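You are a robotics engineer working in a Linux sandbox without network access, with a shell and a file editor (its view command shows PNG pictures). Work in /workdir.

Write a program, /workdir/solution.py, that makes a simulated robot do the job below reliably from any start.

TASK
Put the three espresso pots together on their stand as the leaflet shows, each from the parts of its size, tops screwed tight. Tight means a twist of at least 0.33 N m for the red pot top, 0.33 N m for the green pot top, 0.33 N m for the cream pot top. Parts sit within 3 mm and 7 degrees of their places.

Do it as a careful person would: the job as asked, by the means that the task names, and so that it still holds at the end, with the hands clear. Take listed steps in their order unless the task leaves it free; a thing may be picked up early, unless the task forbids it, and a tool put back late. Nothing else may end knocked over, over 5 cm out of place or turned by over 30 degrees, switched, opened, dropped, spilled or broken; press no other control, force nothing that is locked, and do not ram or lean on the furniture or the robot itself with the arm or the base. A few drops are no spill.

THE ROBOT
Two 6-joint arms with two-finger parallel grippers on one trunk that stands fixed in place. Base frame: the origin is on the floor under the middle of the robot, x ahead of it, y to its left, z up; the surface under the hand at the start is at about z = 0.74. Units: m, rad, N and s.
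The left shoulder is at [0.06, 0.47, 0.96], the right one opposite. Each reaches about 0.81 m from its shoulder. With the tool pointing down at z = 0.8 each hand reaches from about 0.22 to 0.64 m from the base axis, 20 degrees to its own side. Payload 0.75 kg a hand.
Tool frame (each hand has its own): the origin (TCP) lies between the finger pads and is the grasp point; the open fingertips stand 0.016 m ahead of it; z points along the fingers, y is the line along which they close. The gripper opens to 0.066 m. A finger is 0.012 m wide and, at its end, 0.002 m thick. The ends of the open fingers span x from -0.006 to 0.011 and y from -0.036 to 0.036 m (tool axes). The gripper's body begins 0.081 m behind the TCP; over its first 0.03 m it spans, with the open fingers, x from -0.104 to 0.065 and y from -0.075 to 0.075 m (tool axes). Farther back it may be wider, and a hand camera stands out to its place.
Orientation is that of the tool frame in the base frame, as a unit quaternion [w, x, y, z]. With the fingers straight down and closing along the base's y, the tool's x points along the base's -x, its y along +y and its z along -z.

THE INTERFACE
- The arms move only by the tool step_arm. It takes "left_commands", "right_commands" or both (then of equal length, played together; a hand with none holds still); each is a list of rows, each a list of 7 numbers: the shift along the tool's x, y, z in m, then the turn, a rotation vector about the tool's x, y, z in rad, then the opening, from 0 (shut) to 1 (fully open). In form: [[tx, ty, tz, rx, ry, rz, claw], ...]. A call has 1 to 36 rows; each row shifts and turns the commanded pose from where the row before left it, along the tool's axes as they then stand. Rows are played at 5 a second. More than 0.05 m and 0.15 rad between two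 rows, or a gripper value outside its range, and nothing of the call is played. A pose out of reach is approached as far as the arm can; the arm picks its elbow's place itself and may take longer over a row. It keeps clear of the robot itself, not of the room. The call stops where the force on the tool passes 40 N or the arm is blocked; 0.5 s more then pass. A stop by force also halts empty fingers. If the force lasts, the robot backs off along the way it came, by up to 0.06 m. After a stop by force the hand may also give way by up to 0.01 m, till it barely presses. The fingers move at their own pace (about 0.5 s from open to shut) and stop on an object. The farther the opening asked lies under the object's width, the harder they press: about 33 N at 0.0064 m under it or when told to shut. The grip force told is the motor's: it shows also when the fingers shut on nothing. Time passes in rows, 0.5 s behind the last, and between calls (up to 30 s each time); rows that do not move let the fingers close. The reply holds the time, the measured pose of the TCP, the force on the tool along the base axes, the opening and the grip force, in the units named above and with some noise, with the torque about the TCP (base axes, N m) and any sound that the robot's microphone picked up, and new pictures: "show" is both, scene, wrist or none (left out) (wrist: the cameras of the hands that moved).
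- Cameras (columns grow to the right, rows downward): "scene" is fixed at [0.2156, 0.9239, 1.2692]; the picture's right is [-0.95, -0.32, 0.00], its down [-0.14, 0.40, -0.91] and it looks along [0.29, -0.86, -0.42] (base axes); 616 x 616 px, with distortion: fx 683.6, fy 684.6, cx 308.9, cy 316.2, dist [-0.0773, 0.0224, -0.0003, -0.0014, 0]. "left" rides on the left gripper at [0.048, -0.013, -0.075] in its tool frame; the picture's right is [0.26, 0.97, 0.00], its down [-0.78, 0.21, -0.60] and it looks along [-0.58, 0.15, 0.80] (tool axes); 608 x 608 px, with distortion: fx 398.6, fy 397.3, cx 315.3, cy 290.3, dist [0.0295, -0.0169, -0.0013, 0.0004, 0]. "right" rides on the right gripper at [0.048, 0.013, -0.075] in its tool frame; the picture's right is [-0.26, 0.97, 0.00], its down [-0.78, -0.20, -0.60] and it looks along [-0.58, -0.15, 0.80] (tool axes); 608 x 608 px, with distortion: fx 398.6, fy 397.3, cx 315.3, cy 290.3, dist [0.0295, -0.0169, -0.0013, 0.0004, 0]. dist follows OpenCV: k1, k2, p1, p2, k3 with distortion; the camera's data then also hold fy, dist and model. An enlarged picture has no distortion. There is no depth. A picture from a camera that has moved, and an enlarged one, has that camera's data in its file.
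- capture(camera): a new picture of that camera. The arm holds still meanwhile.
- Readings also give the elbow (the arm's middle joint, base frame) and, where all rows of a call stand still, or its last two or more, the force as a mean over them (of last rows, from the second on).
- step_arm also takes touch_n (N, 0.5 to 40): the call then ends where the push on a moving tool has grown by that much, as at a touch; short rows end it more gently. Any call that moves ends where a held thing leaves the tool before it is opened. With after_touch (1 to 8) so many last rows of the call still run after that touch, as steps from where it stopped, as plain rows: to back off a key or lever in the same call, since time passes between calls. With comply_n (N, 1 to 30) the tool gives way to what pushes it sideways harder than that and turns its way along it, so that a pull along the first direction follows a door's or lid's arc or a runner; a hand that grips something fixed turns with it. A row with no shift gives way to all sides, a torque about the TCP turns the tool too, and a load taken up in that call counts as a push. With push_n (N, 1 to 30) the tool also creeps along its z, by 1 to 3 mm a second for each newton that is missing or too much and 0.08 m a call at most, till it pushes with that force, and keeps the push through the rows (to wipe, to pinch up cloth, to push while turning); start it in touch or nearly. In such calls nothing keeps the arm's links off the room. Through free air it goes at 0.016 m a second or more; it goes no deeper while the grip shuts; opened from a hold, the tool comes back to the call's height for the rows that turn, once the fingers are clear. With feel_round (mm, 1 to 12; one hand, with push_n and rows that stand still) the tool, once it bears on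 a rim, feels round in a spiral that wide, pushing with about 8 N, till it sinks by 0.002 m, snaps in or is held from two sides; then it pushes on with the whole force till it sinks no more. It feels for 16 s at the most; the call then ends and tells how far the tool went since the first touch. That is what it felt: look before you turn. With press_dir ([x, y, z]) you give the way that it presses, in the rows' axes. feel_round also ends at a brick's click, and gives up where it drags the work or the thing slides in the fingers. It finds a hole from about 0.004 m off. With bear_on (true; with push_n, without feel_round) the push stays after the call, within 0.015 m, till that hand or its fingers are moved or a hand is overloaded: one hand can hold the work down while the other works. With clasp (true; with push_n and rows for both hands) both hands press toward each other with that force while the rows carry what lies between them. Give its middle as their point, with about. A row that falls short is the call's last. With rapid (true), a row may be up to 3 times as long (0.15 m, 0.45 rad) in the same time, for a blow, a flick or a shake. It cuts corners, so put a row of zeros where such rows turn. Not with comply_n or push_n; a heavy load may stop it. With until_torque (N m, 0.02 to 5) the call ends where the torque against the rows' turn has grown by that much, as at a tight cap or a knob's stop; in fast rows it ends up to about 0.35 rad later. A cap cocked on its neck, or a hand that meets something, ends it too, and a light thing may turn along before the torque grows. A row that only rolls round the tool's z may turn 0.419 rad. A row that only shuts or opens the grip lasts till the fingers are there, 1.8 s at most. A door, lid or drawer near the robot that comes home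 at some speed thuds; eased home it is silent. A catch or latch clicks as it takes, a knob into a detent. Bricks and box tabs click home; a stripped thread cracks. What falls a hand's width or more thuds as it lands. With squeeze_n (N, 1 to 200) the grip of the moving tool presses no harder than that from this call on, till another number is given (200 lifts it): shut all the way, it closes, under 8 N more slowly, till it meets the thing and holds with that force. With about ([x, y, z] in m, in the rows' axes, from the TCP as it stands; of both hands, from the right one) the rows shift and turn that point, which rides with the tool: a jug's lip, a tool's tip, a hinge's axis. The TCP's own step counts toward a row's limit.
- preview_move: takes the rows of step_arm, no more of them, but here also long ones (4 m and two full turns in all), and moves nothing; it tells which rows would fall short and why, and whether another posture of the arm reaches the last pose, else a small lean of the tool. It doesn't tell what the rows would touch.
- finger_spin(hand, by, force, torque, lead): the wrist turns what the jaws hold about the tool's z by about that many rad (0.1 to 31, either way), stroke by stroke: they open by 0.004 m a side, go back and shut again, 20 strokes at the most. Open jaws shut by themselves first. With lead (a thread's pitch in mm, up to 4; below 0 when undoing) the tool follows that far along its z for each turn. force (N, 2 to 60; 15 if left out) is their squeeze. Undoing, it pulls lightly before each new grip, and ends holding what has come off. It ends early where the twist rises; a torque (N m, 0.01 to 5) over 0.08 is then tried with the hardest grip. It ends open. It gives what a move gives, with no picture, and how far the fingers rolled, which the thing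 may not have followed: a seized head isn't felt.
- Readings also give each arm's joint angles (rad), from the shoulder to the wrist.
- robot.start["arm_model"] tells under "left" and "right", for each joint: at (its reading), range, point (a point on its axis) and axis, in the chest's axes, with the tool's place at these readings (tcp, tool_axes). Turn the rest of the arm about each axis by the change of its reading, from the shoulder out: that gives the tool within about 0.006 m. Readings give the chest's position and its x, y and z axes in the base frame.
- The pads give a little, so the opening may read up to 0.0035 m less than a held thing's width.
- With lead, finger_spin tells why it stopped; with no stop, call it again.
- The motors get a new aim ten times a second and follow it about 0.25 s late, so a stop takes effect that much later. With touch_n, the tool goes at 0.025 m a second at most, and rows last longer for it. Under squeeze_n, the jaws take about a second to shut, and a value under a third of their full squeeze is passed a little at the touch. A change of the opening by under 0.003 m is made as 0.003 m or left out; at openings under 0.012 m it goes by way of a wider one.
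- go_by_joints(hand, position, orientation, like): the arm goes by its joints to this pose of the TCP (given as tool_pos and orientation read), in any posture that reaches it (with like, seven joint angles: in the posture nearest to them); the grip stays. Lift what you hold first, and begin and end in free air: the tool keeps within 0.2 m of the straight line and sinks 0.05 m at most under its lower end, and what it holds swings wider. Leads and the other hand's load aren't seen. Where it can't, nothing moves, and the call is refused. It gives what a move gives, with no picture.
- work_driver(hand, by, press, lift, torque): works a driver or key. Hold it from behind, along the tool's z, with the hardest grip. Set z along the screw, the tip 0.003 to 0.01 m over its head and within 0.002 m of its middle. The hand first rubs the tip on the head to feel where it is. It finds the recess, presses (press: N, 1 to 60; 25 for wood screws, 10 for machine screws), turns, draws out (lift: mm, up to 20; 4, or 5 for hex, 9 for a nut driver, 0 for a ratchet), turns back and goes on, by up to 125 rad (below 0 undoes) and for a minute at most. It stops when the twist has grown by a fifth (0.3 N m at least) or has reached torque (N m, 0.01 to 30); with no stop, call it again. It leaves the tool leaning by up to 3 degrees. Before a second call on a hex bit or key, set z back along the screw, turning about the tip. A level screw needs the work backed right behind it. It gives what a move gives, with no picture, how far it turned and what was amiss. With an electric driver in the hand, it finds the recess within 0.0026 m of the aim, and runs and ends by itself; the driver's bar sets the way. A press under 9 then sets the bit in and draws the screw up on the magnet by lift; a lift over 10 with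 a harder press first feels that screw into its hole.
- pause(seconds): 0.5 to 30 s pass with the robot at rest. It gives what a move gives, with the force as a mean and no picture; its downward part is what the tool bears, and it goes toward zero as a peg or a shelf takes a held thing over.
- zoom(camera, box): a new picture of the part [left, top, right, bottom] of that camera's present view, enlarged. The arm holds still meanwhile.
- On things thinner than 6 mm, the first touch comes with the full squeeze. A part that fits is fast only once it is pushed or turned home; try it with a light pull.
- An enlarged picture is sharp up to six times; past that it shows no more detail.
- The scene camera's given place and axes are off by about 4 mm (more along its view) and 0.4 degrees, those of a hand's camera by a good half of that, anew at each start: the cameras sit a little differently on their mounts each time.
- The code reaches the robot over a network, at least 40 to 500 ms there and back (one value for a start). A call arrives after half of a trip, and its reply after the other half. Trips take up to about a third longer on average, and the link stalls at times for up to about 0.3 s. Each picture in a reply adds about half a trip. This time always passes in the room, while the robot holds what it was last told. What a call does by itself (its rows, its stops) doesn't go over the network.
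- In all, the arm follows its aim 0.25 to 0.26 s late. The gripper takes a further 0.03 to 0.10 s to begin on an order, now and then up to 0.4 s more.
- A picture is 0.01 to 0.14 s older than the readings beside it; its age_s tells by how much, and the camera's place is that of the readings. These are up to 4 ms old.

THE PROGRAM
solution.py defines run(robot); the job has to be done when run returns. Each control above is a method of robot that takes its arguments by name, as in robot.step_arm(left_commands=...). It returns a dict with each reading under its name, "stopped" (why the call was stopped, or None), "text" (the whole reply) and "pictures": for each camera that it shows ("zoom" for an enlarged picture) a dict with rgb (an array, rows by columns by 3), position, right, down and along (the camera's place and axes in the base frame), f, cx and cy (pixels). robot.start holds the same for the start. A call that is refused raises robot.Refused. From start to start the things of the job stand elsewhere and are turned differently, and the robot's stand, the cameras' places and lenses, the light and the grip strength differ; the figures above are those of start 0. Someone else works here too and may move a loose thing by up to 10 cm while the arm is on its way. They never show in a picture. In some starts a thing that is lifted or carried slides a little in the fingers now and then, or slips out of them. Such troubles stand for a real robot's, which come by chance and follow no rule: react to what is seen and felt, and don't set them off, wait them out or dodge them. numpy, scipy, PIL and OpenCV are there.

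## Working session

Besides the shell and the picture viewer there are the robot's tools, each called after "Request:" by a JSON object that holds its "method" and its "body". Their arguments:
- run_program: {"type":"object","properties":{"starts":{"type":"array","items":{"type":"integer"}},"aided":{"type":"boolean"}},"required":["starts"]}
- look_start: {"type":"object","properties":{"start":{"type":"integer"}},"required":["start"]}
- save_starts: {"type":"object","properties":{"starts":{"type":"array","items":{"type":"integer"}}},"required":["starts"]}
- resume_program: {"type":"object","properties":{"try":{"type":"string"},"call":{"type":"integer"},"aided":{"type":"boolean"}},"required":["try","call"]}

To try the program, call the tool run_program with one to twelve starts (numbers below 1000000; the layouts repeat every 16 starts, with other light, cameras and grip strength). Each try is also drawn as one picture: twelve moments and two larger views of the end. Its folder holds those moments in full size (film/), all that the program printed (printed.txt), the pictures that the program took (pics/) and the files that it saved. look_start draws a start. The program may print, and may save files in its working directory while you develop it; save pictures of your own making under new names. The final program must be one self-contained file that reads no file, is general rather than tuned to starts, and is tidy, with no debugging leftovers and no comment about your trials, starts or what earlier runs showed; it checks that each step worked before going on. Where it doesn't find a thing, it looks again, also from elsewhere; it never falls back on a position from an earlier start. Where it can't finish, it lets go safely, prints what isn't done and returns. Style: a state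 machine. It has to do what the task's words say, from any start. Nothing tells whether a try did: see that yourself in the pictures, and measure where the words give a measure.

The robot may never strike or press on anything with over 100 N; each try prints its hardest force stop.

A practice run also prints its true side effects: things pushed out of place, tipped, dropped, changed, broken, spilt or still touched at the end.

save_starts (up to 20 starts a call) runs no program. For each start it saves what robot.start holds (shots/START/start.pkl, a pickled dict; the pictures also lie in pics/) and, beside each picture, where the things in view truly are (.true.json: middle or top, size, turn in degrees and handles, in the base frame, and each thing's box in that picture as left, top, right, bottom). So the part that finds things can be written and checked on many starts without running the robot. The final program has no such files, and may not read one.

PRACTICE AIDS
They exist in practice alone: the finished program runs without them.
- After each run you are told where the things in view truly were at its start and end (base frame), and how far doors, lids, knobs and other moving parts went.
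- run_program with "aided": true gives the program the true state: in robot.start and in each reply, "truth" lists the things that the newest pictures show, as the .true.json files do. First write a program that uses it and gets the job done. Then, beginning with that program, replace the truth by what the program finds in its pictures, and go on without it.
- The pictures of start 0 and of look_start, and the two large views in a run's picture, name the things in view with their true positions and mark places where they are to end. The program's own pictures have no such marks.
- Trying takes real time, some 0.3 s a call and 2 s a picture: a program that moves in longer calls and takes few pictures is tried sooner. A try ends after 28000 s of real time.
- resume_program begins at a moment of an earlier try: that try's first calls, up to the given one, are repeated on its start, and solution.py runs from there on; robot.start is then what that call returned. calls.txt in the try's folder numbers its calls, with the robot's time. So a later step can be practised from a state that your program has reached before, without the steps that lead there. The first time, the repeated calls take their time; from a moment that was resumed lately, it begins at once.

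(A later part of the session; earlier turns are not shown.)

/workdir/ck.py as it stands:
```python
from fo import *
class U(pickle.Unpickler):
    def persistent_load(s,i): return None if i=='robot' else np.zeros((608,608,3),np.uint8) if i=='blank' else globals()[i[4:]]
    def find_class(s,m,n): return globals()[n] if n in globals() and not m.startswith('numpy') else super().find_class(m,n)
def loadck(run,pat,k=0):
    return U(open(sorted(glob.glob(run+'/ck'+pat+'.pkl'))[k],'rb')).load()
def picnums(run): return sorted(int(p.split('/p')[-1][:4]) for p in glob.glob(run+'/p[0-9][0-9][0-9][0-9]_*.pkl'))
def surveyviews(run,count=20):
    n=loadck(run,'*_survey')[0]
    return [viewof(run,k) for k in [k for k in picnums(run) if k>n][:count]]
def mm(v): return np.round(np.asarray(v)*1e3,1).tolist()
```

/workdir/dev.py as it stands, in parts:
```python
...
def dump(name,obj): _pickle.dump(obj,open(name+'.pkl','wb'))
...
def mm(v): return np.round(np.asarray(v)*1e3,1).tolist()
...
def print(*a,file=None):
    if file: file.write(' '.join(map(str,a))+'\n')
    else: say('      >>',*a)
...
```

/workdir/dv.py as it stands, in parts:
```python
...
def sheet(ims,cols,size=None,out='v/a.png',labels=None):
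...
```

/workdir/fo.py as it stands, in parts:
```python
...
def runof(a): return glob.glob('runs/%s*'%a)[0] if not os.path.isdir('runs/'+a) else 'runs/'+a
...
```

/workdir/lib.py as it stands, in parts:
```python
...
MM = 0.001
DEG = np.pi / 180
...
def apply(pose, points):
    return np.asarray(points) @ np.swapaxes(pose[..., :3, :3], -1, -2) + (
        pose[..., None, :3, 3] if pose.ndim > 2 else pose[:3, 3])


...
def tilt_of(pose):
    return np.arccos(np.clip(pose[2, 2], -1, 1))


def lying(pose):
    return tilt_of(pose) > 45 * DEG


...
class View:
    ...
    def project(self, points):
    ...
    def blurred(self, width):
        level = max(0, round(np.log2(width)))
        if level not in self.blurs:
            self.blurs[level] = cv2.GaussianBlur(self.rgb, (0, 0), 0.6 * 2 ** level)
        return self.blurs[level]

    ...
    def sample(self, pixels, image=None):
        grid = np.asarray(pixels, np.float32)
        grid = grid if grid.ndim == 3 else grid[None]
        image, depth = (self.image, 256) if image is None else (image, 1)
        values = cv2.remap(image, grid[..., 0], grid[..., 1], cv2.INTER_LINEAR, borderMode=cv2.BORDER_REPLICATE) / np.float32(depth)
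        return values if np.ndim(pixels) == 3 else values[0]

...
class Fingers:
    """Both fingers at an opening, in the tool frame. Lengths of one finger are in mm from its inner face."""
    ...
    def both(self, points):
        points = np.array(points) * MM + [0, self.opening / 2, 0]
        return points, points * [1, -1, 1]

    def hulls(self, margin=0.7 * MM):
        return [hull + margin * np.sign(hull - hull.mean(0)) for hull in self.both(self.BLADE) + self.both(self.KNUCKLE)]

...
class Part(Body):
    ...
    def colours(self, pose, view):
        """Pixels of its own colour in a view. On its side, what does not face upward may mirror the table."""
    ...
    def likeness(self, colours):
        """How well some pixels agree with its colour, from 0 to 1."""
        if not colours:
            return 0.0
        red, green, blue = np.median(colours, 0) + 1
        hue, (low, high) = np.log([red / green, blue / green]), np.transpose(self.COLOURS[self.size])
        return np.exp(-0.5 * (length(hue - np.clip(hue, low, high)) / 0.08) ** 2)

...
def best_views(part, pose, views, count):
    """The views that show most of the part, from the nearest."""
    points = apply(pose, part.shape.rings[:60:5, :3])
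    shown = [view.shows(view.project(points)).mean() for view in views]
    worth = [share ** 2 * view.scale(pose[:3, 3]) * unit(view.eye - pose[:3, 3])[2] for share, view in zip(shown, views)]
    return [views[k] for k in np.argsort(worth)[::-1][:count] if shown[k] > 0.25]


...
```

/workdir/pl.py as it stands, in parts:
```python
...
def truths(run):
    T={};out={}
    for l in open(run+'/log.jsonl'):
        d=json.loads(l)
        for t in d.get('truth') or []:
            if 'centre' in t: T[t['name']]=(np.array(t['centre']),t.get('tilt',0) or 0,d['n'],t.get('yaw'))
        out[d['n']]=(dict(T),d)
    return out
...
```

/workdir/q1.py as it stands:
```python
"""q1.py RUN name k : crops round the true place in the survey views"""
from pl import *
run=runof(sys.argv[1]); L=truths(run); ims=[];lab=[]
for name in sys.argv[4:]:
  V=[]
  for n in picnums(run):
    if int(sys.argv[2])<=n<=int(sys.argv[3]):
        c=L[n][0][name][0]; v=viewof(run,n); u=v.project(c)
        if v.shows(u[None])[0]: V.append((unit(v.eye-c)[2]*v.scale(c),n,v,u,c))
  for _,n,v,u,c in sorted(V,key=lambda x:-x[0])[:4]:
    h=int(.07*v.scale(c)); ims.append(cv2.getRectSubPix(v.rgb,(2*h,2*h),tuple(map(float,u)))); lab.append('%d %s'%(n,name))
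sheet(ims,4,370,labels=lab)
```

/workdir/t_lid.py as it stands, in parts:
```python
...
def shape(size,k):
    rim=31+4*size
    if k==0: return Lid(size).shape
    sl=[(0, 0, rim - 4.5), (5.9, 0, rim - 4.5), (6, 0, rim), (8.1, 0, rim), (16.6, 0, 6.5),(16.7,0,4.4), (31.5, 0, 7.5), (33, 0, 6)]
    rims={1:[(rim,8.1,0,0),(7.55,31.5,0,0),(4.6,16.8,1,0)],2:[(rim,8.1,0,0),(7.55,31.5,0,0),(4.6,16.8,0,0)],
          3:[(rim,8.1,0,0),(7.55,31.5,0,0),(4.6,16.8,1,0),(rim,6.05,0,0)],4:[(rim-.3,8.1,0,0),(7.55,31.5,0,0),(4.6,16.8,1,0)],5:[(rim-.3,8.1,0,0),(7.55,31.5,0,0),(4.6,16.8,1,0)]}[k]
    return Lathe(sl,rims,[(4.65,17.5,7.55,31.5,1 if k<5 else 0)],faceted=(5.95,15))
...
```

```bash
cd /workdir; cat dv.py; cat > s83.py <<'E'
from pl import *
run=runof(sys.argv[1]); L=truths(run)
n,_,job=loadck(run,'*_choose')
T=L[n][0]
N={'Boiler':'pot boiler','Basket':'coffee basket','Gasket':'gasket','Disc':'filter disc','Top':'pot top','Lid':'pot lid','Cup':'cup'}
for k in T: print(k,mm(T[k][0]),T[k][1])
for p in job.room.parts.values():
    print(p.name, None if p.pose is None else (mm(apply(p.pose,[0,0,p.shape.height/2])), round(tilt_of(p.pose)/DEG)))
E
python3 s83.py 050_start83; python3 q1.py 050_start83 36 118 "small pot boiler" "medium pot boiler" "large coffee basket"
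```

```text
from lib import *
import pickle,json,glob,os,sys
from PIL import Image
np.set_printoptions(precision=3,suppress=True,linewidth=200)
def oldpic(path):
    d=json.load(open(path.replace('.png','.json'))); d['rgb']=np.array(Image.open(path).convert('RGB')); return d
def loadpic(f):
    d=pickle.load(open(f,'rb')); d['rgb']=cv2.imdecode(np.frombuffer(d['rgb'],np.uint8),1)[...,::-1].copy(); return d
def drawo(o,pose=None,im=None,k=1,col=(255,0,0)):
    v=o.view
    if im is None: im=cv2.resize(v.rgb,None,fx=k,fy=k,interpolation=cv2.INTER_CUBIC)
    px=o.pixels if pose is None else v.project(apply(pose,o.local))
    m=o.misses(pose) if pose is not None else o.offsets
    for u,s,e in zip((px+.5)*k-.5,o.strengths,m):
        cv2.circle(im,(int(u[0]*16),int(u[1]*16)),12,(0,0,255) if (s>2 and abs(e)<1.2) else col,-1,cv2.LINE_AA,4)
    return im
def sheet(ims,cols,size=None,out='v/a.png',labels=None):
    if size: ims=[cv2.resize(i,(size,int(size*i.shape[0]/i.shape[1])),interpolation=cv2.INTER_AREA if size<i.shape[1] else cv2.INTER_CUBIC) for i in ims]
    h=max(i.shape[0] for i in ims);w=max(i.shape[1] for i in ims);R=(len(ims)+cols-1)//cols
    M=np.zeros((h*R,w*cols,3),np.uint8)
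    for k,i in enumerate(ims):
        M[k//cols*h:k//cols*h+i.shape[0],k%cols*w:k%cols*w+i.shape[1]]=i
        if labels is not None:
            cv2.putText(M,str(labels[k]),(k%cols*w+3,k//cols*h+13),0,.45,(0,0,0),3);cv2.putText(M,str(labels[k]),(k%cols*w+3,k//cols*h+13),0,.45,(255,255,0))
    Image.fromarray(M).save(out)
class R0: start=pickle.load(open('/workdir/shots/0/start.pkl','rb'))
pot stand [475.0, 12.0, 749.0] 0
small pot boiler [402.0, 219.0, 773.0] 0
small coffee basket [312.0, -188.0, 763.0] 0
small gasket [408.0, -360.0, 757.0] 0
small filter disc [328.0, -448.0, 757.0] 0
red pot lid [286.0, -56.0, 756.0] 0
medium pot boiler [647.0, 209.0, 769.0] 0
medium coffee basket [627.0, -371.0, 767.0] 0
medium gasket [408.0, -448.0, 757.0] 0
medium filter disc [328.0, -272.0, 757.0] 0
green pot lid [505.0, -574.0, 756.0] 0
large pot boiler [296.0, 226.0, 781.0] 0
large coffee basket [570.0, -448.0, 780.0] 0
large gasket [408.0, -272.0, 757.0] 0
large filter disc [328.0, -360.0, 757.0] 0
cream pot lid [490.0, -360.0, 764.0] 0
small boiler None
medium boiler None
large boiler ([298.5, 233.6, 774.7], 0)
small basket ([315.7, -186.7, 759.5], 0)
medium basket ([632.3, -371.1, 763.6], 0)
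large basket ([574.7, -447.8, 776.9], 0)
small gasket ([411.4, -358.1, 755.1], 0)
medium gasket ([411.6, -446.3, 754.5], 0)
large gasket ([410.9, -270.0, 755.8], 0)
small disc ([331.6, -445.9, 756.3], 0)
medium disc ([330.8, -270.1, 755.9], 0)
large disc ([330.9, -358.3, 755.8], 0)
small top ([296.6, 361.0, 778.2], 0)
medium top ([436.7, 356.4, 782.7], 0)
large top ([738.7, 414.4, 780.1], 0)
small lid ([288.2, -53.6, 755.7], 0)
medium lid ([508.9, -570.9, 755.8], 0)
large lid ([494.1, -358.0, 761.8], 0)
small cup ([571.5, -270.0, 761.6], 0)
medium cup ([573.3, -358.0, 763.7], 0)
large cup ([574.7, -447.8, 769.5], 0)
```

View /workdir/v/a.png

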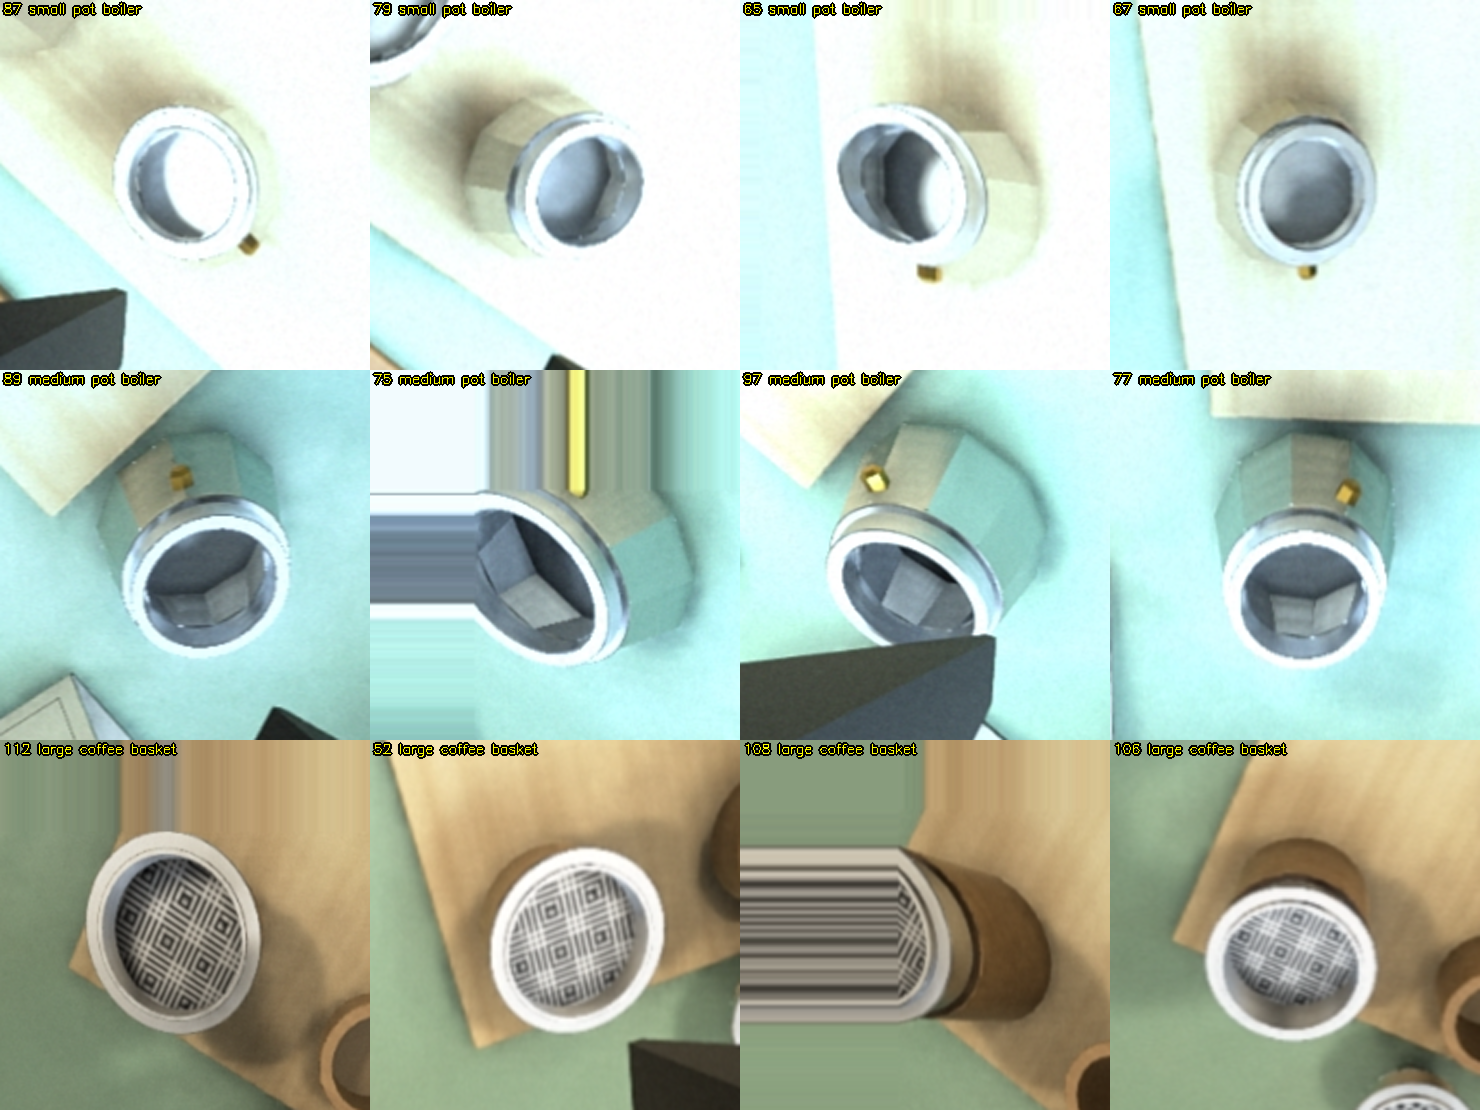

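```bash
cd /workdir; cat > wb.py <<'E'
from pl import *
rows=[]
def fingerhue(v):
    # pixels inside the blades
    m=np.zeros(v.rgb.shape[:2],np.uint8)
    for h in Fingers(v.opening).hulls(-1.5*MM)[:2]:
        cv2.fillConvexPoly(m,cv2.convexHull(np.clip(v.project(apply(v.tool,h)),-2e4,2e4).astype(np.int32)),1)
    return v.rgb[m>0].astype(float)
for run in sorted(glob.glob('runs/050*')+glob.glob('runs/049*')+glob.glob('runs/048*')+glob.glob('runs/043*')):
    try:
        n,_,job=loadck(run,'*_choose',0); V=surveyviews(run)
    except Exception as e: print(run,e); continue
    for side in('left','right'):
        W=[v for v in V if v.side==side]
        f=np.median(np.vstack([fingerhue(v) for v in W]),0); fm=np.mean(np.vstack([fingerhue(v) for v in W]),0)
        hs={}
        for p in job.room.parts.values():
            if p.pose is None or lying(p.pose): continue
            c=[x for v in best_views(p,p.pose,W,3) for x in p.colours(p.pose,v)]
            if len(c)>30:
                r,g,b=np.median(c,0)+1; hs[p.name]=(np.log(r/g),np.log(b/g),g)
        rows.append((run,side,f,fm,hs))
        met=np.array([h for k,h in hs.items() if k.split()[1] in('boiler','basket','disc','gasket')])
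        print(run[5:],side,'finger',fm.round(0),np.log(fm[[0,2]]/fm[1]).round(3),'metal',np.median(met,0).round(3) if len(met) else None)
pickle.dump(rows,open('wb.pkl','wb'))
E
time python3 wb.py
```

```text
043_start0 left finger [42. 43. 41.] [-0.022 -0.055] metal [ -0.046   0.052 118.375]
043_start0 right finger [42. 39. 34.] [ 0.079 -0.139] metal [  0.022  -0.001 239.588]
043_start33 left finger [44. 44. 40.] [-0.004 -0.087] metal [ -0.012  -0.004 101.152]
043_start33 right finger [45. 42. 36.] [ 0.071 -0.138] metal [  0.035  -0.058 198.43 ]
043_start34 left finger [46. 42. 36.] [ 0.103 -0.155] metal [  0.081  -0.041 107.215]
043_start34 right finger [46. 42. 35.] [ 0.091 -0.182] metal [  0.019  -0.03  243.729]
043_start35 left finger [52. 49. 45.] [ 0.057 -0.074] metal [  0.031  -0.013 123.976]
043_start35 right finger [40. 36. 31.] [ 0.106 -0.164] metal [  0.034  -0.047 208.154]
043_start36 left finger [47. 45. 39.] [ 0.035 -0.153] metal [  0.006  -0.015 126.752]
043_start36 right finger [48. 45. 38.] [ 0.07  -0.172] metal [  0.024  -0.018 227.797]
043_start37 left finger [41. 37. 33.] [ 0.092 -0.129] metal [  0.06   -0.01  114.436]
043_start37 right finger [53. 48. 40.] [ 0.098 -0.178] metal [  0.007  -0.028 248.854]
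043_start38 left finger [34. 31. 25.] [ 0.089 -0.211] metal [ 0.055 -0.076 90.824]
043_start38 right finger [45. 42. 34.] [ 0.089 -0.196] metal [  0.033  -0.042 229.52 ]
043_start39 left finger [44. 44. 39.] [ 0.    -0.136] metal [ -0.001  -0.053 124.637]
043_start39 right finger [42. 40. 32.] [ 0.049 -0.205] metal [ -0.014  -0.034 235.027]
043_start40 left finger [48. 47. 43.] [ 0.027 -0.086] metal [  0.04   -0.034 135.789]
043_start40 right finger [55. 48. 40.] [ 0.126 -0.186] metal [  0.038  -0.03  239.336]
043_start41 left finger [50. 49. 45.] [ 0.018 -0.098] metal [  0.027  -0.055 135.513]
043_start41 right finger [56. 55. 48.] [ 0.019 -0.132] metal [ -0.02   -0.013 198.133]
043_start42 left finger [38. 37. 33.] [ 0.029 -0.115] metal [  0.011  -0.003 115.33 ]
043_start42 right finger [54. 50. 42.] [ 0.069 -0.175] metal [  0.005  -0.024 251.926]
runs/043_start43 list index out of range
048_start51 left finger [53. 47. 40.] [ 0.123 -0.177] metal [ 0.083 -0.081 87.119]
048_start51 right finger [61. 55. 46.] [ 0.108 -0.174] metal [  0.007  -0.036 252.21 ]
runs/048_start52 list index out of range
runs/048_start53 list index out of range
runs/048_start54 list index out of range
runs/048_start55 list index out of range
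runs/048_start56 list index out of range
048_start57 left finger [52. 49. 43.] [ 0.063 -0.134] metal [  0.025  -0.036 102.575]
048_start57 right finger [55. 49. 42.] [ 0.115 -0.145] metal [  0.049  -0.044 179.555]
048_start58 left finger [76. 77. 76.] [-0.004 -0.005] metal [ -0.004   0.006 145.529]
048_start58 right finger [56. 50. 46.] [ 0.106 -0.091] metal [  0.072  -0.079 229.914]
runs/048_start59 list index out of range
runs/048_start60 list index out of range
runs/048_start62 list index out of range
runs/048_start63 list index out of range
049_start68 left finger [68. 66. 62.] [ 0.033 -0.055] metal [  0.01   -0.012 138.388]
049_start68 right finger [57. 55. 48.] [ 0.045 -0.123] metal [  0.004  -0.039 245.033]
049_start69 left finger [45. 41. 35.] [ 0.097 -0.141] metal [  0.076  -0.025 137.017]
049_start69 right finger [58. 52. 43.] [ 0.111 -0.183] metal [  0.003  -0.016 254.637]
049_start70 left finger [42. 40. 35.] [ 0.054 -0.136] metal [  0.029  -0.02  112.852]
049_start70 right finger [50. 47. 40.] [ 0.067 -0.152] metal [  0.022  -0.019 236.57 ]
049_start71 left finger [59. 55. 52.] [ 0.063 -0.068] metal [  0.07   -0.056 127.613]
049_start71 right finger [54. 51. 46.] [ 0.062 -0.103] metal [  0.008  -0.021 224.549]
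049_start72 left finger [43. 41. 36.] [ 0.037 -0.131] metal [  0.016  -0.009 104.186]
049_start72 right finger [39. 37. 32.] [ 0.057 -0.156] metal [  0.014  -0.021 243.23 ]
049_start73 left finger [47. 45. 40.] [ 0.035 -0.105] metal [  0.02   -0.029 126.774]
049_start73 right finger [64. 62. 56.] [ 0.039 -0.097] metal [  0.     -0.009 207.289]
049_start74 left finger [60. 53. 43.] [ 0.125 -0.199] metal [  0.1    -0.12  102.311]
049_start74 right finger [62. 58. 49.] [ 0.064 -0.163] metal [  0.002  -0.062 228.91 ]
049_start75 left finger [51. 51. 53.] [-0.008  0.031] metal [ -0.012   0.066 115.367]
049_start75 right finger [52. 51. 50.] [ 0.023 -0.022] metal [  0.002   0.004 227.597]
049_start76 left finger [45. 45. 43.] [ 0.003 -0.039] metal [ -0.005   0.021 127.596]
049_start76 right finger [51. 49. 45.] [ 0.032 -0.092] metal [  0.002   0.    250.975]
049_start77 left finger [51. 50. 46.] [ 0.006 -0.091] metal [  0.002  -0.014 129.324]
049_start77 right finger [49. 47. 42.] [ 0.036 -0.1  ] metal [  0.     -0.007 237.838]
049_start78 left finger [57. 51. 41.] [ 0.114 -0.209] metal [  0.084  -0.105 121.406]
049_start78 right finger [49. 45. 37.] [ 0.074 -0.198] metal [  0.003  -0.037 248.651]
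049_start79 left finger [48. 46. 44.] [ 0.037 -0.054] metal [  0.014   0.032 136.094]
049_start79 right finger [44. 42. 39.] [ 0.041 -0.083] metal [ -0.002   0.014 213.442]
050_start80 left finger [71. 65. 58.] [ 0.078 -0.123] metal [  0.057  -0.056 136.191]
050_start80 right finger [53. 47. 39.] [ 0.111 -0.179] metal [  0.026  -0.044 215.844]
050_start81 left finger [54. 52. 49.] [ 0.041 -0.056] metal [  0.036   0.025 123.292]
050_start81 right finger [48. 42. 37.] [ 0.132 -0.13 ] metal [  0.068  -0.044 227.869]
050_start82 left finger [53. 54. 52.] [-0.022 -0.048] metal [ -0.023  -0.001 146.338]
050_start82 right finger [66. 63. 55.] [ 0.047 -0.123] metal [  0.001  -0.013 255.108]
050_start83 left finger [38. 43. 43.] [-0.141 -0.018] metal [ -0.138   0.074 146.086]
050_start83 right finger [40. 38. 31.] [ 0.062 -0.199] metal [  0.012  -0.036 244.004]
050_start85 left finger [55. 53. 48.] [ 0.043 -0.087] metal [  0.028  -0.011 135.529]
050_start85 right finger [52. 48. 42.] [ 0.082 -0.129] metal [  0.024  -0.026 245.572]
050_start86 left finger [51. 49. 46.] [ 0.041 -0.052] metal [  0.044  -0.018 117.871]
050_start86 right finger [52. 50. 44.] [ 0.044 -0.134] metal [  0.007  -0.035 250.406]
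050_start87 left finger [60. 59. 54.] [ 0.012 -0.086] metal [  0.003  -0.014 150.349]
050_start87 right finger [47. 43. 39.] [ 0.082 -0.11 ] metal [  0.028  -0.011 209.535]
050_start88 left finger [61. 60. 54.] [ 0.016 -0.106] metal [  0.002  -0.035 114.508]
050_start88 right finger [59. 52. 44.] [ 0.121 -0.16 ] metal [  0.052  -0.044 239.455]
050_start89 left finger [44. 42. 34.] [ 0.04  -0.212] metal [  0.014  -0.07  145.275]
050_start89 right finger [48. 43. 35.] [ 0.103 -0.2  ] metal [  0.029  -0.028 193.986]
050_start90 left finger [56. 54. 51.] [ 0.037 -0.056] metal [  0.014   0.014 157.381]
050_start90 right finger [46. 47. 44.] [-0.021 -0.076] metal [ -0.034   0.    252.129]
050_start91 left finger [45. 41. 34.] [ 0.086 -0.197] metal [  0.047  -0.084 118.766]
050_start91 right finger [48. 45. 37.] [ 0.071 -0.187] metal [  0.02   -0.04  233.154]
050_start93 left finger [68. 59. 50.] [ 0.14  -0.167] metal [  0.113  -0.083 141.293]
050_start93 right finger [51. 45. 37.] [ 0.115 -0.197] metal [  0.046  -0.053 236.307]
real	0m14.463s
user	0m13.918s
sys	0m0.476s
```

```bash
cd /workdir; cat > wb2.py <<'E'
from pl import *
def fingerpix(v,tool,opening):
    pts=np.array([(x,y,z) for x,y,z in [(0,3,-10),(3,3,-10),(6,3,-10),(0,4,-20),(4,4,-20),(8,4,-20),(-5,4,-20),(0,4.5,-28),(8,4.5,-28),(-8,4.5,-28)]])
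    P=np.vstack(Fingers(opening).both(pts)); u=v.project(apply(tool,P)); return v.sample(u,v.blurred(4))
def fingerhue(v):
    m=np.zeros(v.rgb.shape[:2],np.uint8)
    for h in Fingers(v.opening).hulls(-1.5*MM)[:2]:
        cv2.fillConvexPoly(m,cv2.convexHull(np.clip(v.project(apply(v.tool,h)),-2e4,2e4).astype(np.int32)),1)
    return v.rgb[m>0].astype(float)
hue=lambda f:np.log(f[...,[0,2]]/f[...,[1]])
for run in sorted(glob.glob('runs/050*')):
    V=surveyviews(run)
    for side in('left','right'):
        W=[v for v in V if v.side==side]
        h=np.array([hue(fingerhue(v).mean(0)) for v in W])
        hm=np.array([hue(np.median(fingerhue(v),0)) for v in W])
        print(run[5:],side,h.mean(0),h.std(0),hm.mean(0),hm.std(0))
W[0].rgb
m=np.zeros((608,608),np.uint8);v=W[3]
im=v.rgb.copy()
for h in Fingers(v.opening).hulls(-1.5*MM)[:2]:
    cv2.polylines(im,[cv2.convexHull(np.clip(v.project(apply(v.tool,h)),-2e4,2e4).astype(np.int32))],True,(255,0,255))
sheet([im,surveyviews('runs/050_start83')[14].rgb],2)
E
time python3 wb2.py; ls runs/050_start83/pics | head
```

```text
050_start80 left [ 0.077 -0.124] [0.009 0.012] [ 0.071 -0.156] [0.018 0.017]
050_start80 right [ 0.112 -0.181] [0.026 0.025] [ 0.106 -0.173] [0.014 0.026]
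050_start81 left [ 0.041 -0.056] [0.019 0.014] [ 0.034 -0.077] [0.025 0.039]
050_start81 right [ 0.134 -0.134] [0.041 0.046] [ 0.112 -0.114] [0.036 0.052]
050_start82 left [-0.022 -0.048] [0.012 0.012] [-0.009 -0.072] [0.017 0.032]
050_start82 right [ 0.048 -0.125] [0.027 0.024] [ 0.047 -0.113] [0.012 0.026]
050_start83 left [-0.141 -0.018] [0.008 0.009] [-0.145 -0.032] [0.01  0.025]
050_start83 right [ 0.063 -0.2  ] [0.033 0.019] [ 0.054 -0.168] [0.022 0.033]
050_start85 left [ 0.043 -0.087] [0.015 0.01 ] [ 0.054 -0.101] [0.029 0.03 ]
050_start85 right [ 0.083 -0.129] [0.03  0.017] [ 0.069 -0.111] [0.014 0.019]
050_start86 left [ 0.041 -0.052] [0.011 0.015] [ 0.046 -0.081] [0.016 0.032]
050_start86 right [ 0.044 -0.135] [0.033 0.028] [ 0.052 -0.127] [0.022 0.031]
050_start87 left [ 0.012 -0.087] [0.014 0.01 ] [ 0.019 -0.094] [0.017 0.024]
050_start87 right [ 0.082 -0.11 ] [0.029 0.016] [ 0.072 -0.087] [0.027 0.022]
050_start88 left [ 0.016 -0.107] [0.007 0.006] [-0.001 -0.121] [0.018 0.017]
050_start88 right [ 0.122 -0.162] [0.031 0.019] [ 0.12  -0.162] [0.02  0.024]
050_start89 left [ 0.04  -0.213] [0.02  0.014] [ 0.044 -0.223] [0.016 0.016]
050_start89 right [ 0.106 -0.204] [0.04  0.036] [ 0.096 -0.182] [0.024 0.037]
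050_start90 left [ 0.037 -0.056] [0.015 0.014] [ 0.039 -0.083] [0.015 0.015]
050_start90 right [-0.021 -0.076] [0.032 0.02 ] [-0.033 -0.067] [0.023 0.024]
050_start91 left [ 0.085 -0.197] [0.016 0.013] [ 0.088 -0.207] [0.02  0.023]
050_start91 right [ 0.072 -0.189] [0.036 0.03 ] [ 0.059 -0.167] [0.024 0.031]
050_start93 left [ 0.139 -0.169] [0.012 0.012] [ 0.141 -0.187] [0.015 0.014]
050_start93 right [ 0.115 -0.198] [0.034 0.024] [ 0.112 -0.185] [0.021 0.024]
000_left.json
000_left.png
000_right.json
000_right.png
000_scene.json
000_scene.png
003_left.json
003_left.png
007_right.json
007_right.png
real	0m4.555s
user	0m4.779s
sys	0m0.172s
```

View /workdir/v/a.png

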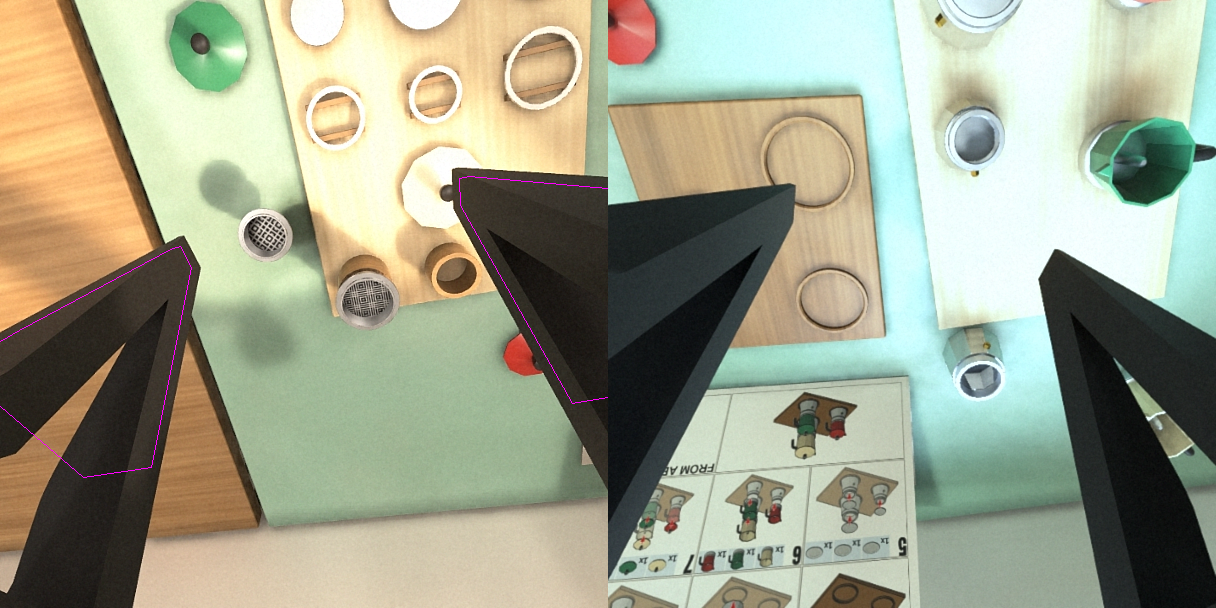

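```bash
cd /workdir; cat > wb3.py <<'E'
from pl import *
hue=lambda f:np.log(f[...,[0,2]]/f[...,[1]])
def grey(rgb,cov):
    px=rgb[cov>0].astype(float); s=px.sum(1)
    return px[s<np.percentile(s,75)].mean(0)
rows=[]
for run in sorted(glob.glob('runs/050*')+glob.glob('runs/049*')+glob.glob('runs/048*')+glob.glob('runs/043*')):
    try:
        n,_,job=loadck(run,'*_choose',0); V=surveyviews(run)
    except Exception as e: continue
    for side in('left','right'):
        W=[v for v in V if v.side==side]
        first=sorted(glob.glob(run+'/pics/*_%s.png'%side))
        if len(first)<2: continue
        g0=grey(np.array(Image.open(first[0]).convert('RGB')),W[0].covered);g1=grey(np.array(Image.open(first[1]).convert('RGB')),W[0].covered)
        gs=np.mean([grey(v.rgb,v.covered) for v in W],0)
        hs={}
        for p in job.room.parts.values():
            if p.pose is None or lying(p.pose): continue
            c=[x for v in best_views(p,p.pose,W,3) for x in p.colours(p.pose,v)]
            if len(c)>30: hs[(type(p).__name__,p.size)]=np.array(c)
        rows.append((run,side,g0,g1,gs,hs))
pickle.dump(rows,open('wb.pkl','wb'))
for k in (2,3,4):
    H=np.array([hue(r[k]) for r in rows]); print(k,H.mean(0),H.std(0),'vs survey',(H-np.array([hue(r[4]) for r in rows])).std(0))
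    ref=np.exp(np.r_[H.mean(0)[0],0,H.mean(0)[1]])
    for name,sel in(('boiler',lambda k:k[0]=='Boiler'),('basket',lambda k:k[0]=='Basket'),('gasket',lambda k:k[0]=='Gasket'),('disc',lambda k:k[0]=='Disc'),('red',lambda k:k[0] in('Top','Lid') and k[1]==0),('green',lambda k:k[0] in('Top','Lid') and k[1]==1),('cream',lambda k:k[0] in('Top','Lid') and k[1]==2),('cup',lambda k:k[0]=='Cup')):
        a=[];b=[];la=[];lb=[]
        for r in rows:
            g=ref/r[k]; g/=g[1]
            for kk,c in r[5].items():
                if sel(kk):
                    c2=np.minimum(c*g,255*g.min()); p=globals()[kk[0]](kk[1])
                    a.append(hue(np.median(c,0)+1)); b.append(hue(np.median(c2,0)+1)); la.append(p.likeness(list(c))); lb.append(p.likeness(list(c2)))
        print('  %-7s n%d raw'%(name,len(a)),np.percentile(a,[0,2,50,98,100],axis=0).T.round(2).tolist(),np.sort(la)[:3].round(2),'\n             bal',np.percentile(b,[0,2,50,98,100],axis=0).T.round(2).tolist(),np.sort(lb)[:3].round(2))
E
time python3 wb3.py
```

```text
2 [ 0.066 -0.117] [0.05  0.062] vs survey [0.012 0.019]
  boiler  n178 raw [[-0.14, -0.05, 0.02, 0.1, 0.12], [-0.14, -0.11, -0.02, 0.07, 0.09]] [0.44 0.83 0.85] 
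             bal [[-0.02, -0.01, 0.02, 0.07, 0.07], [-0.14, -0.1, -0.02, 0.06, 0.07]] [0.91 0.94 0.97]
  basket  n150 raw [[-0.14, -0.05, 0.03, 0.1, 0.12], [-0.1, -0.09, -0.04, 0.05, 0.08]] [0.43 0.89 0.91] 
             bal [[-0.01, -0.0, 0.03, 0.08, 0.09], [-0.13, -0.13, -0.03, 0.04, 0.05]] [0.99 0.99 0.99]
  gasket  n114 raw [[-0.02, -0.02, 0.01, 0.07, 0.08], [-0.13, -0.1, -0.04, -0.01, -0.0]] [0.99 0.99 1.  ] 
             bal [[-0.05, -0.03, 0.0, 0.09, 0.1], [-0.16, -0.15, -0.03, 0.04, 0.05]] [0.88 0.9  0.93]
  disc    n122 raw [[-0.03, -0.02, 0.0, 0.04, 0.04], [-0.06, -0.06, -0.0, 0.01, 0.02]] [1. 1. 1.] 
             bal [[-0.06, -0.05, -0.0, 0.04, 0.05], [-0.1, -0.09, -0.0, 0.06, 0.07]] [0.88 0.91 0.95]
  red     n106 raw [[0.58, 0.63, 0.98, 1.19, 1.2], [-0.32, -0.27, -0.17, -0.04, 0.01]] [0.95 1.   1.  ] 
             bal [[0.59, 0.63, 0.98, 1.18, 1.24], [-0.29, -0.25, -0.17, -0.03, 0.02]] [1. 1. 1.]
  green   n89 raw [[-0.79, -0.77, -0.53, -0.28, -0.19], [-0.5, -0.48, -0.35, -0.21, -0.19]] [0.73 1.   1.  ] 
             bal [[-0.78, -0.77, -0.53, -0.3, -0.26], [-0.47, -0.47, -0.34, -0.23, -0.23]] [1. 1. 1.]
  cream   n94 raw [[-0.03, -0.01, 0.06, 0.2, 0.21], [-0.46, -0.42, -0.22, -0.0, -0.0]] [0.76 0.77 0.79] 
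             bal [[-0.04, -0.01, 0.08, 0.16, 0.21], [-0.4, -0.39, -0.21, 0.0, 0.0]] [0.68 0.74 0.75]
  cup     n193 raw [[-0.04, 0.0, 0.3, 0.39, 0.44], [-0.76, -0.65, -0.47, -0.0, 0.04]] [0. 0. 0.] 
             bal [[-0.0, 0.02, 0.3, 0.39, 0.41], [-0.68, -0.64, -0.48, -0.03, 0.04]] [0. 0. 0.]
3 [ 0.069 -0.115] [0.052 0.061] vs survey [0.01  0.013]
  boiler  n178 raw [[-0.14, -0.05, 0.02, 0.1, 0.12], [-0.14, -0.11, -0.02, 0.07, 0.09]] [0.44 0.83 0.85] 
             bal [[-0.04, -0.02, 0.02, 0.08, 0.1], [-0.14, -0.12, -0.02, 0.05, 0.08]] [0.9  0.97 0.98]
  basket  n150 raw [[-0.14, -0.05, 0.03, 0.1, 0.12], [-0.1, -0.09, -0.04, 0.05, 0.08]] [0.43 0.89 0.91] 
             bal [[-0.02, -0.02, 0.03, 0.08, 0.08], [-0.13, -0.12, -0.03, 0.04, 0.05]] [0.99 0.99 0.99]
  gasket  n114 raw [[-0.02, -0.02, 0.01, 0.07, 0.08], [-0.13, -0.1, -0.04, -0.01, -0.0]] [0.99 0.99 1.  ] 
             bal [[-0.04, -0.03, 0.0, 0.08, 0.09], [-0.14, -0.14, -0.02, 0.04, 0.05]] [0.97 0.97 0.98]
  disc    n122 raw [[-0.03, -0.02, 0.0, 0.04, 0.04], [-0.06, -0.06, -0.0, 0.01, 0.02]] [1. 1. 1.] 
             bal [[-0.05, -0.05, -0.0, 0.03, 0.04], [-0.11, -0.07, 0.0, 0.06, 0.06]] [0.96 0.96 0.97]
  red     n106 raw [[0.58, 0.63, 0.98, 1.19, 1.2], [-0.32, -0.27, -0.17, -0.04, 0.01]] [0.95 1.   1.  ] 
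             bal [[0.59, 0.63, 0.99, 1.19, 1.25], [-0.3, -0.26, -0.17, -0.06, 0.01]] [0.99 1.   1.  ]
  green   n89 raw [[-0.79, -0.77, -0.53, -0.28, -0.19], [-0.5, -0.48, -0.35, -0.21, -0.19]] [0.73 1.   1.  ] 
             bal [[-0.78, -0.78, -0.54, -0.29, -0.27], [-0.46, -0.45, -0.34, -0.26, -0.24]] [1. 1. 1.]
  cream   n94 raw [[-0.03, -0.01, 0.06, 0.2, 0.21], [-0.46, -0.42, -0.22, -0.0, -0.0]] [0.76 0.77 0.79] 
             bal [[-0.03, -0.02, 0.07, 0.19, 0.21], [-0.41, -0.39, -0.21, 0.0, 0.01]] [0.67 0.75 0.75]
  cup     n193 raw [[-0.04, 0.0, 0.3, 0.39, 0.44], [-0.76, -0.65, -0.47, -0.0, 0.04]] [0. 0. 0.] 
             bal [[-0.01, 0.01, 0.29, 0.4, 0.43], [-0.7, -0.65, -0.47, -0.02, 0.03]] [0. 0. 0.]
4 [ 0.063 -0.117] [0.048 0.058] vs survey [0. 0.]
  boiler  n178 raw [[-0.14, -0.05, 0.02, 0.1, 0.12], [-0.14, -0.11, -0.02, 0.07, 0.09]] [0.44 0.83 0.85] 
             bal [[-0.02, -0.01, 0.02, 0.07, 0.08], [-0.13, -0.11, -0.02, 0.04, 0.06]] [0.97 0.98 1.  ]
  basket  n150 raw [[-0.14, -0.05, 0.03, 0.1, 0.12], [-0.1, -0.09, -0.04, 0.05, 0.08]] [0.43 0.89 0.91] 
             bal [[-0.01, -0.01, 0.03, 0.07, 0.07], [-0.13, -0.12, -0.03, 0.03, 0.04]] [0.98 1.   1.  ]
  gasket  n114 raw [[-0.02, -0.02, 0.01, 0.07, 0.08], [-0.13, -0.1, -0.04, -0.01, -0.0]] [0.99 0.99 1.  ] 
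             bal [[-0.03, -0.03, 0.0, 0.06, 0.08], [-0.14, -0.13, -0.02, 0.03, 0.03]] [0.97 0.98 0.99]
  disc    n122 raw [[-0.03, -0.02, 0.0, 0.04, 0.04], [-0.06, -0.06, -0.0, 0.01, 0.02]] [1. 1. 1.] 
             bal [[-0.05, -0.05, -0.0, 0.03, 0.05], [-0.09, -0.07, 0.0, 0.05, 0.05]] [0.98 0.98 0.99]
  red     n106 raw [[0.58, 0.63, 0.98, 1.19, 1.2], [-0.32, -0.27, -0.17, -0.04, 0.01]] [0.95 1.   1.  ] 
             bal [[0.59, 0.63, 0.99, 1.19, 1.25], [-0.3, -0.25, -0.17, -0.04, 0.01]] [0.99 1.   1.  ]
  green   n89 raw [[-0.79, -0.77, -0.53, -0.28, -0.19], [-0.5, -0.48, -0.35, -0.21, -0.19]] [0.73 1.   1.  ] 
             bal [[-0.79, -0.77, -0.54, -0.29, -0.26], [-0.45, -0.44, -0.34, -0.25, -0.24]] [1. 1. 1.]
  cream   n94 raw [[-0.03, -0.01, 0.06, 0.2, 0.21], [-0.46, -0.42, -0.22, -0.0, -0.0]] [0.76 0.77 0.79] 
             bal [[-0.03, -0.01, 0.07, 0.17, 0.2], [-0.41, -0.38, -0.21, 0.0, 0.0]] [0.73 0.75 0.75]
  cup     n193 raw [[-0.04, 0.0, 0.3, 0.39, 0.44], [-0.76, -0.65, -0.47, -0.0, 0.04]] [0. 0. 0.] 
             bal [[-0.01, 0.02, 0.29, 0.39, 0.41], [-0.69, -0.65, -0.47, -0.02, 0.01]] [0. 0. 0.]
real	1m3.498s
user	0m28.338s
sys	0m1.779s
```

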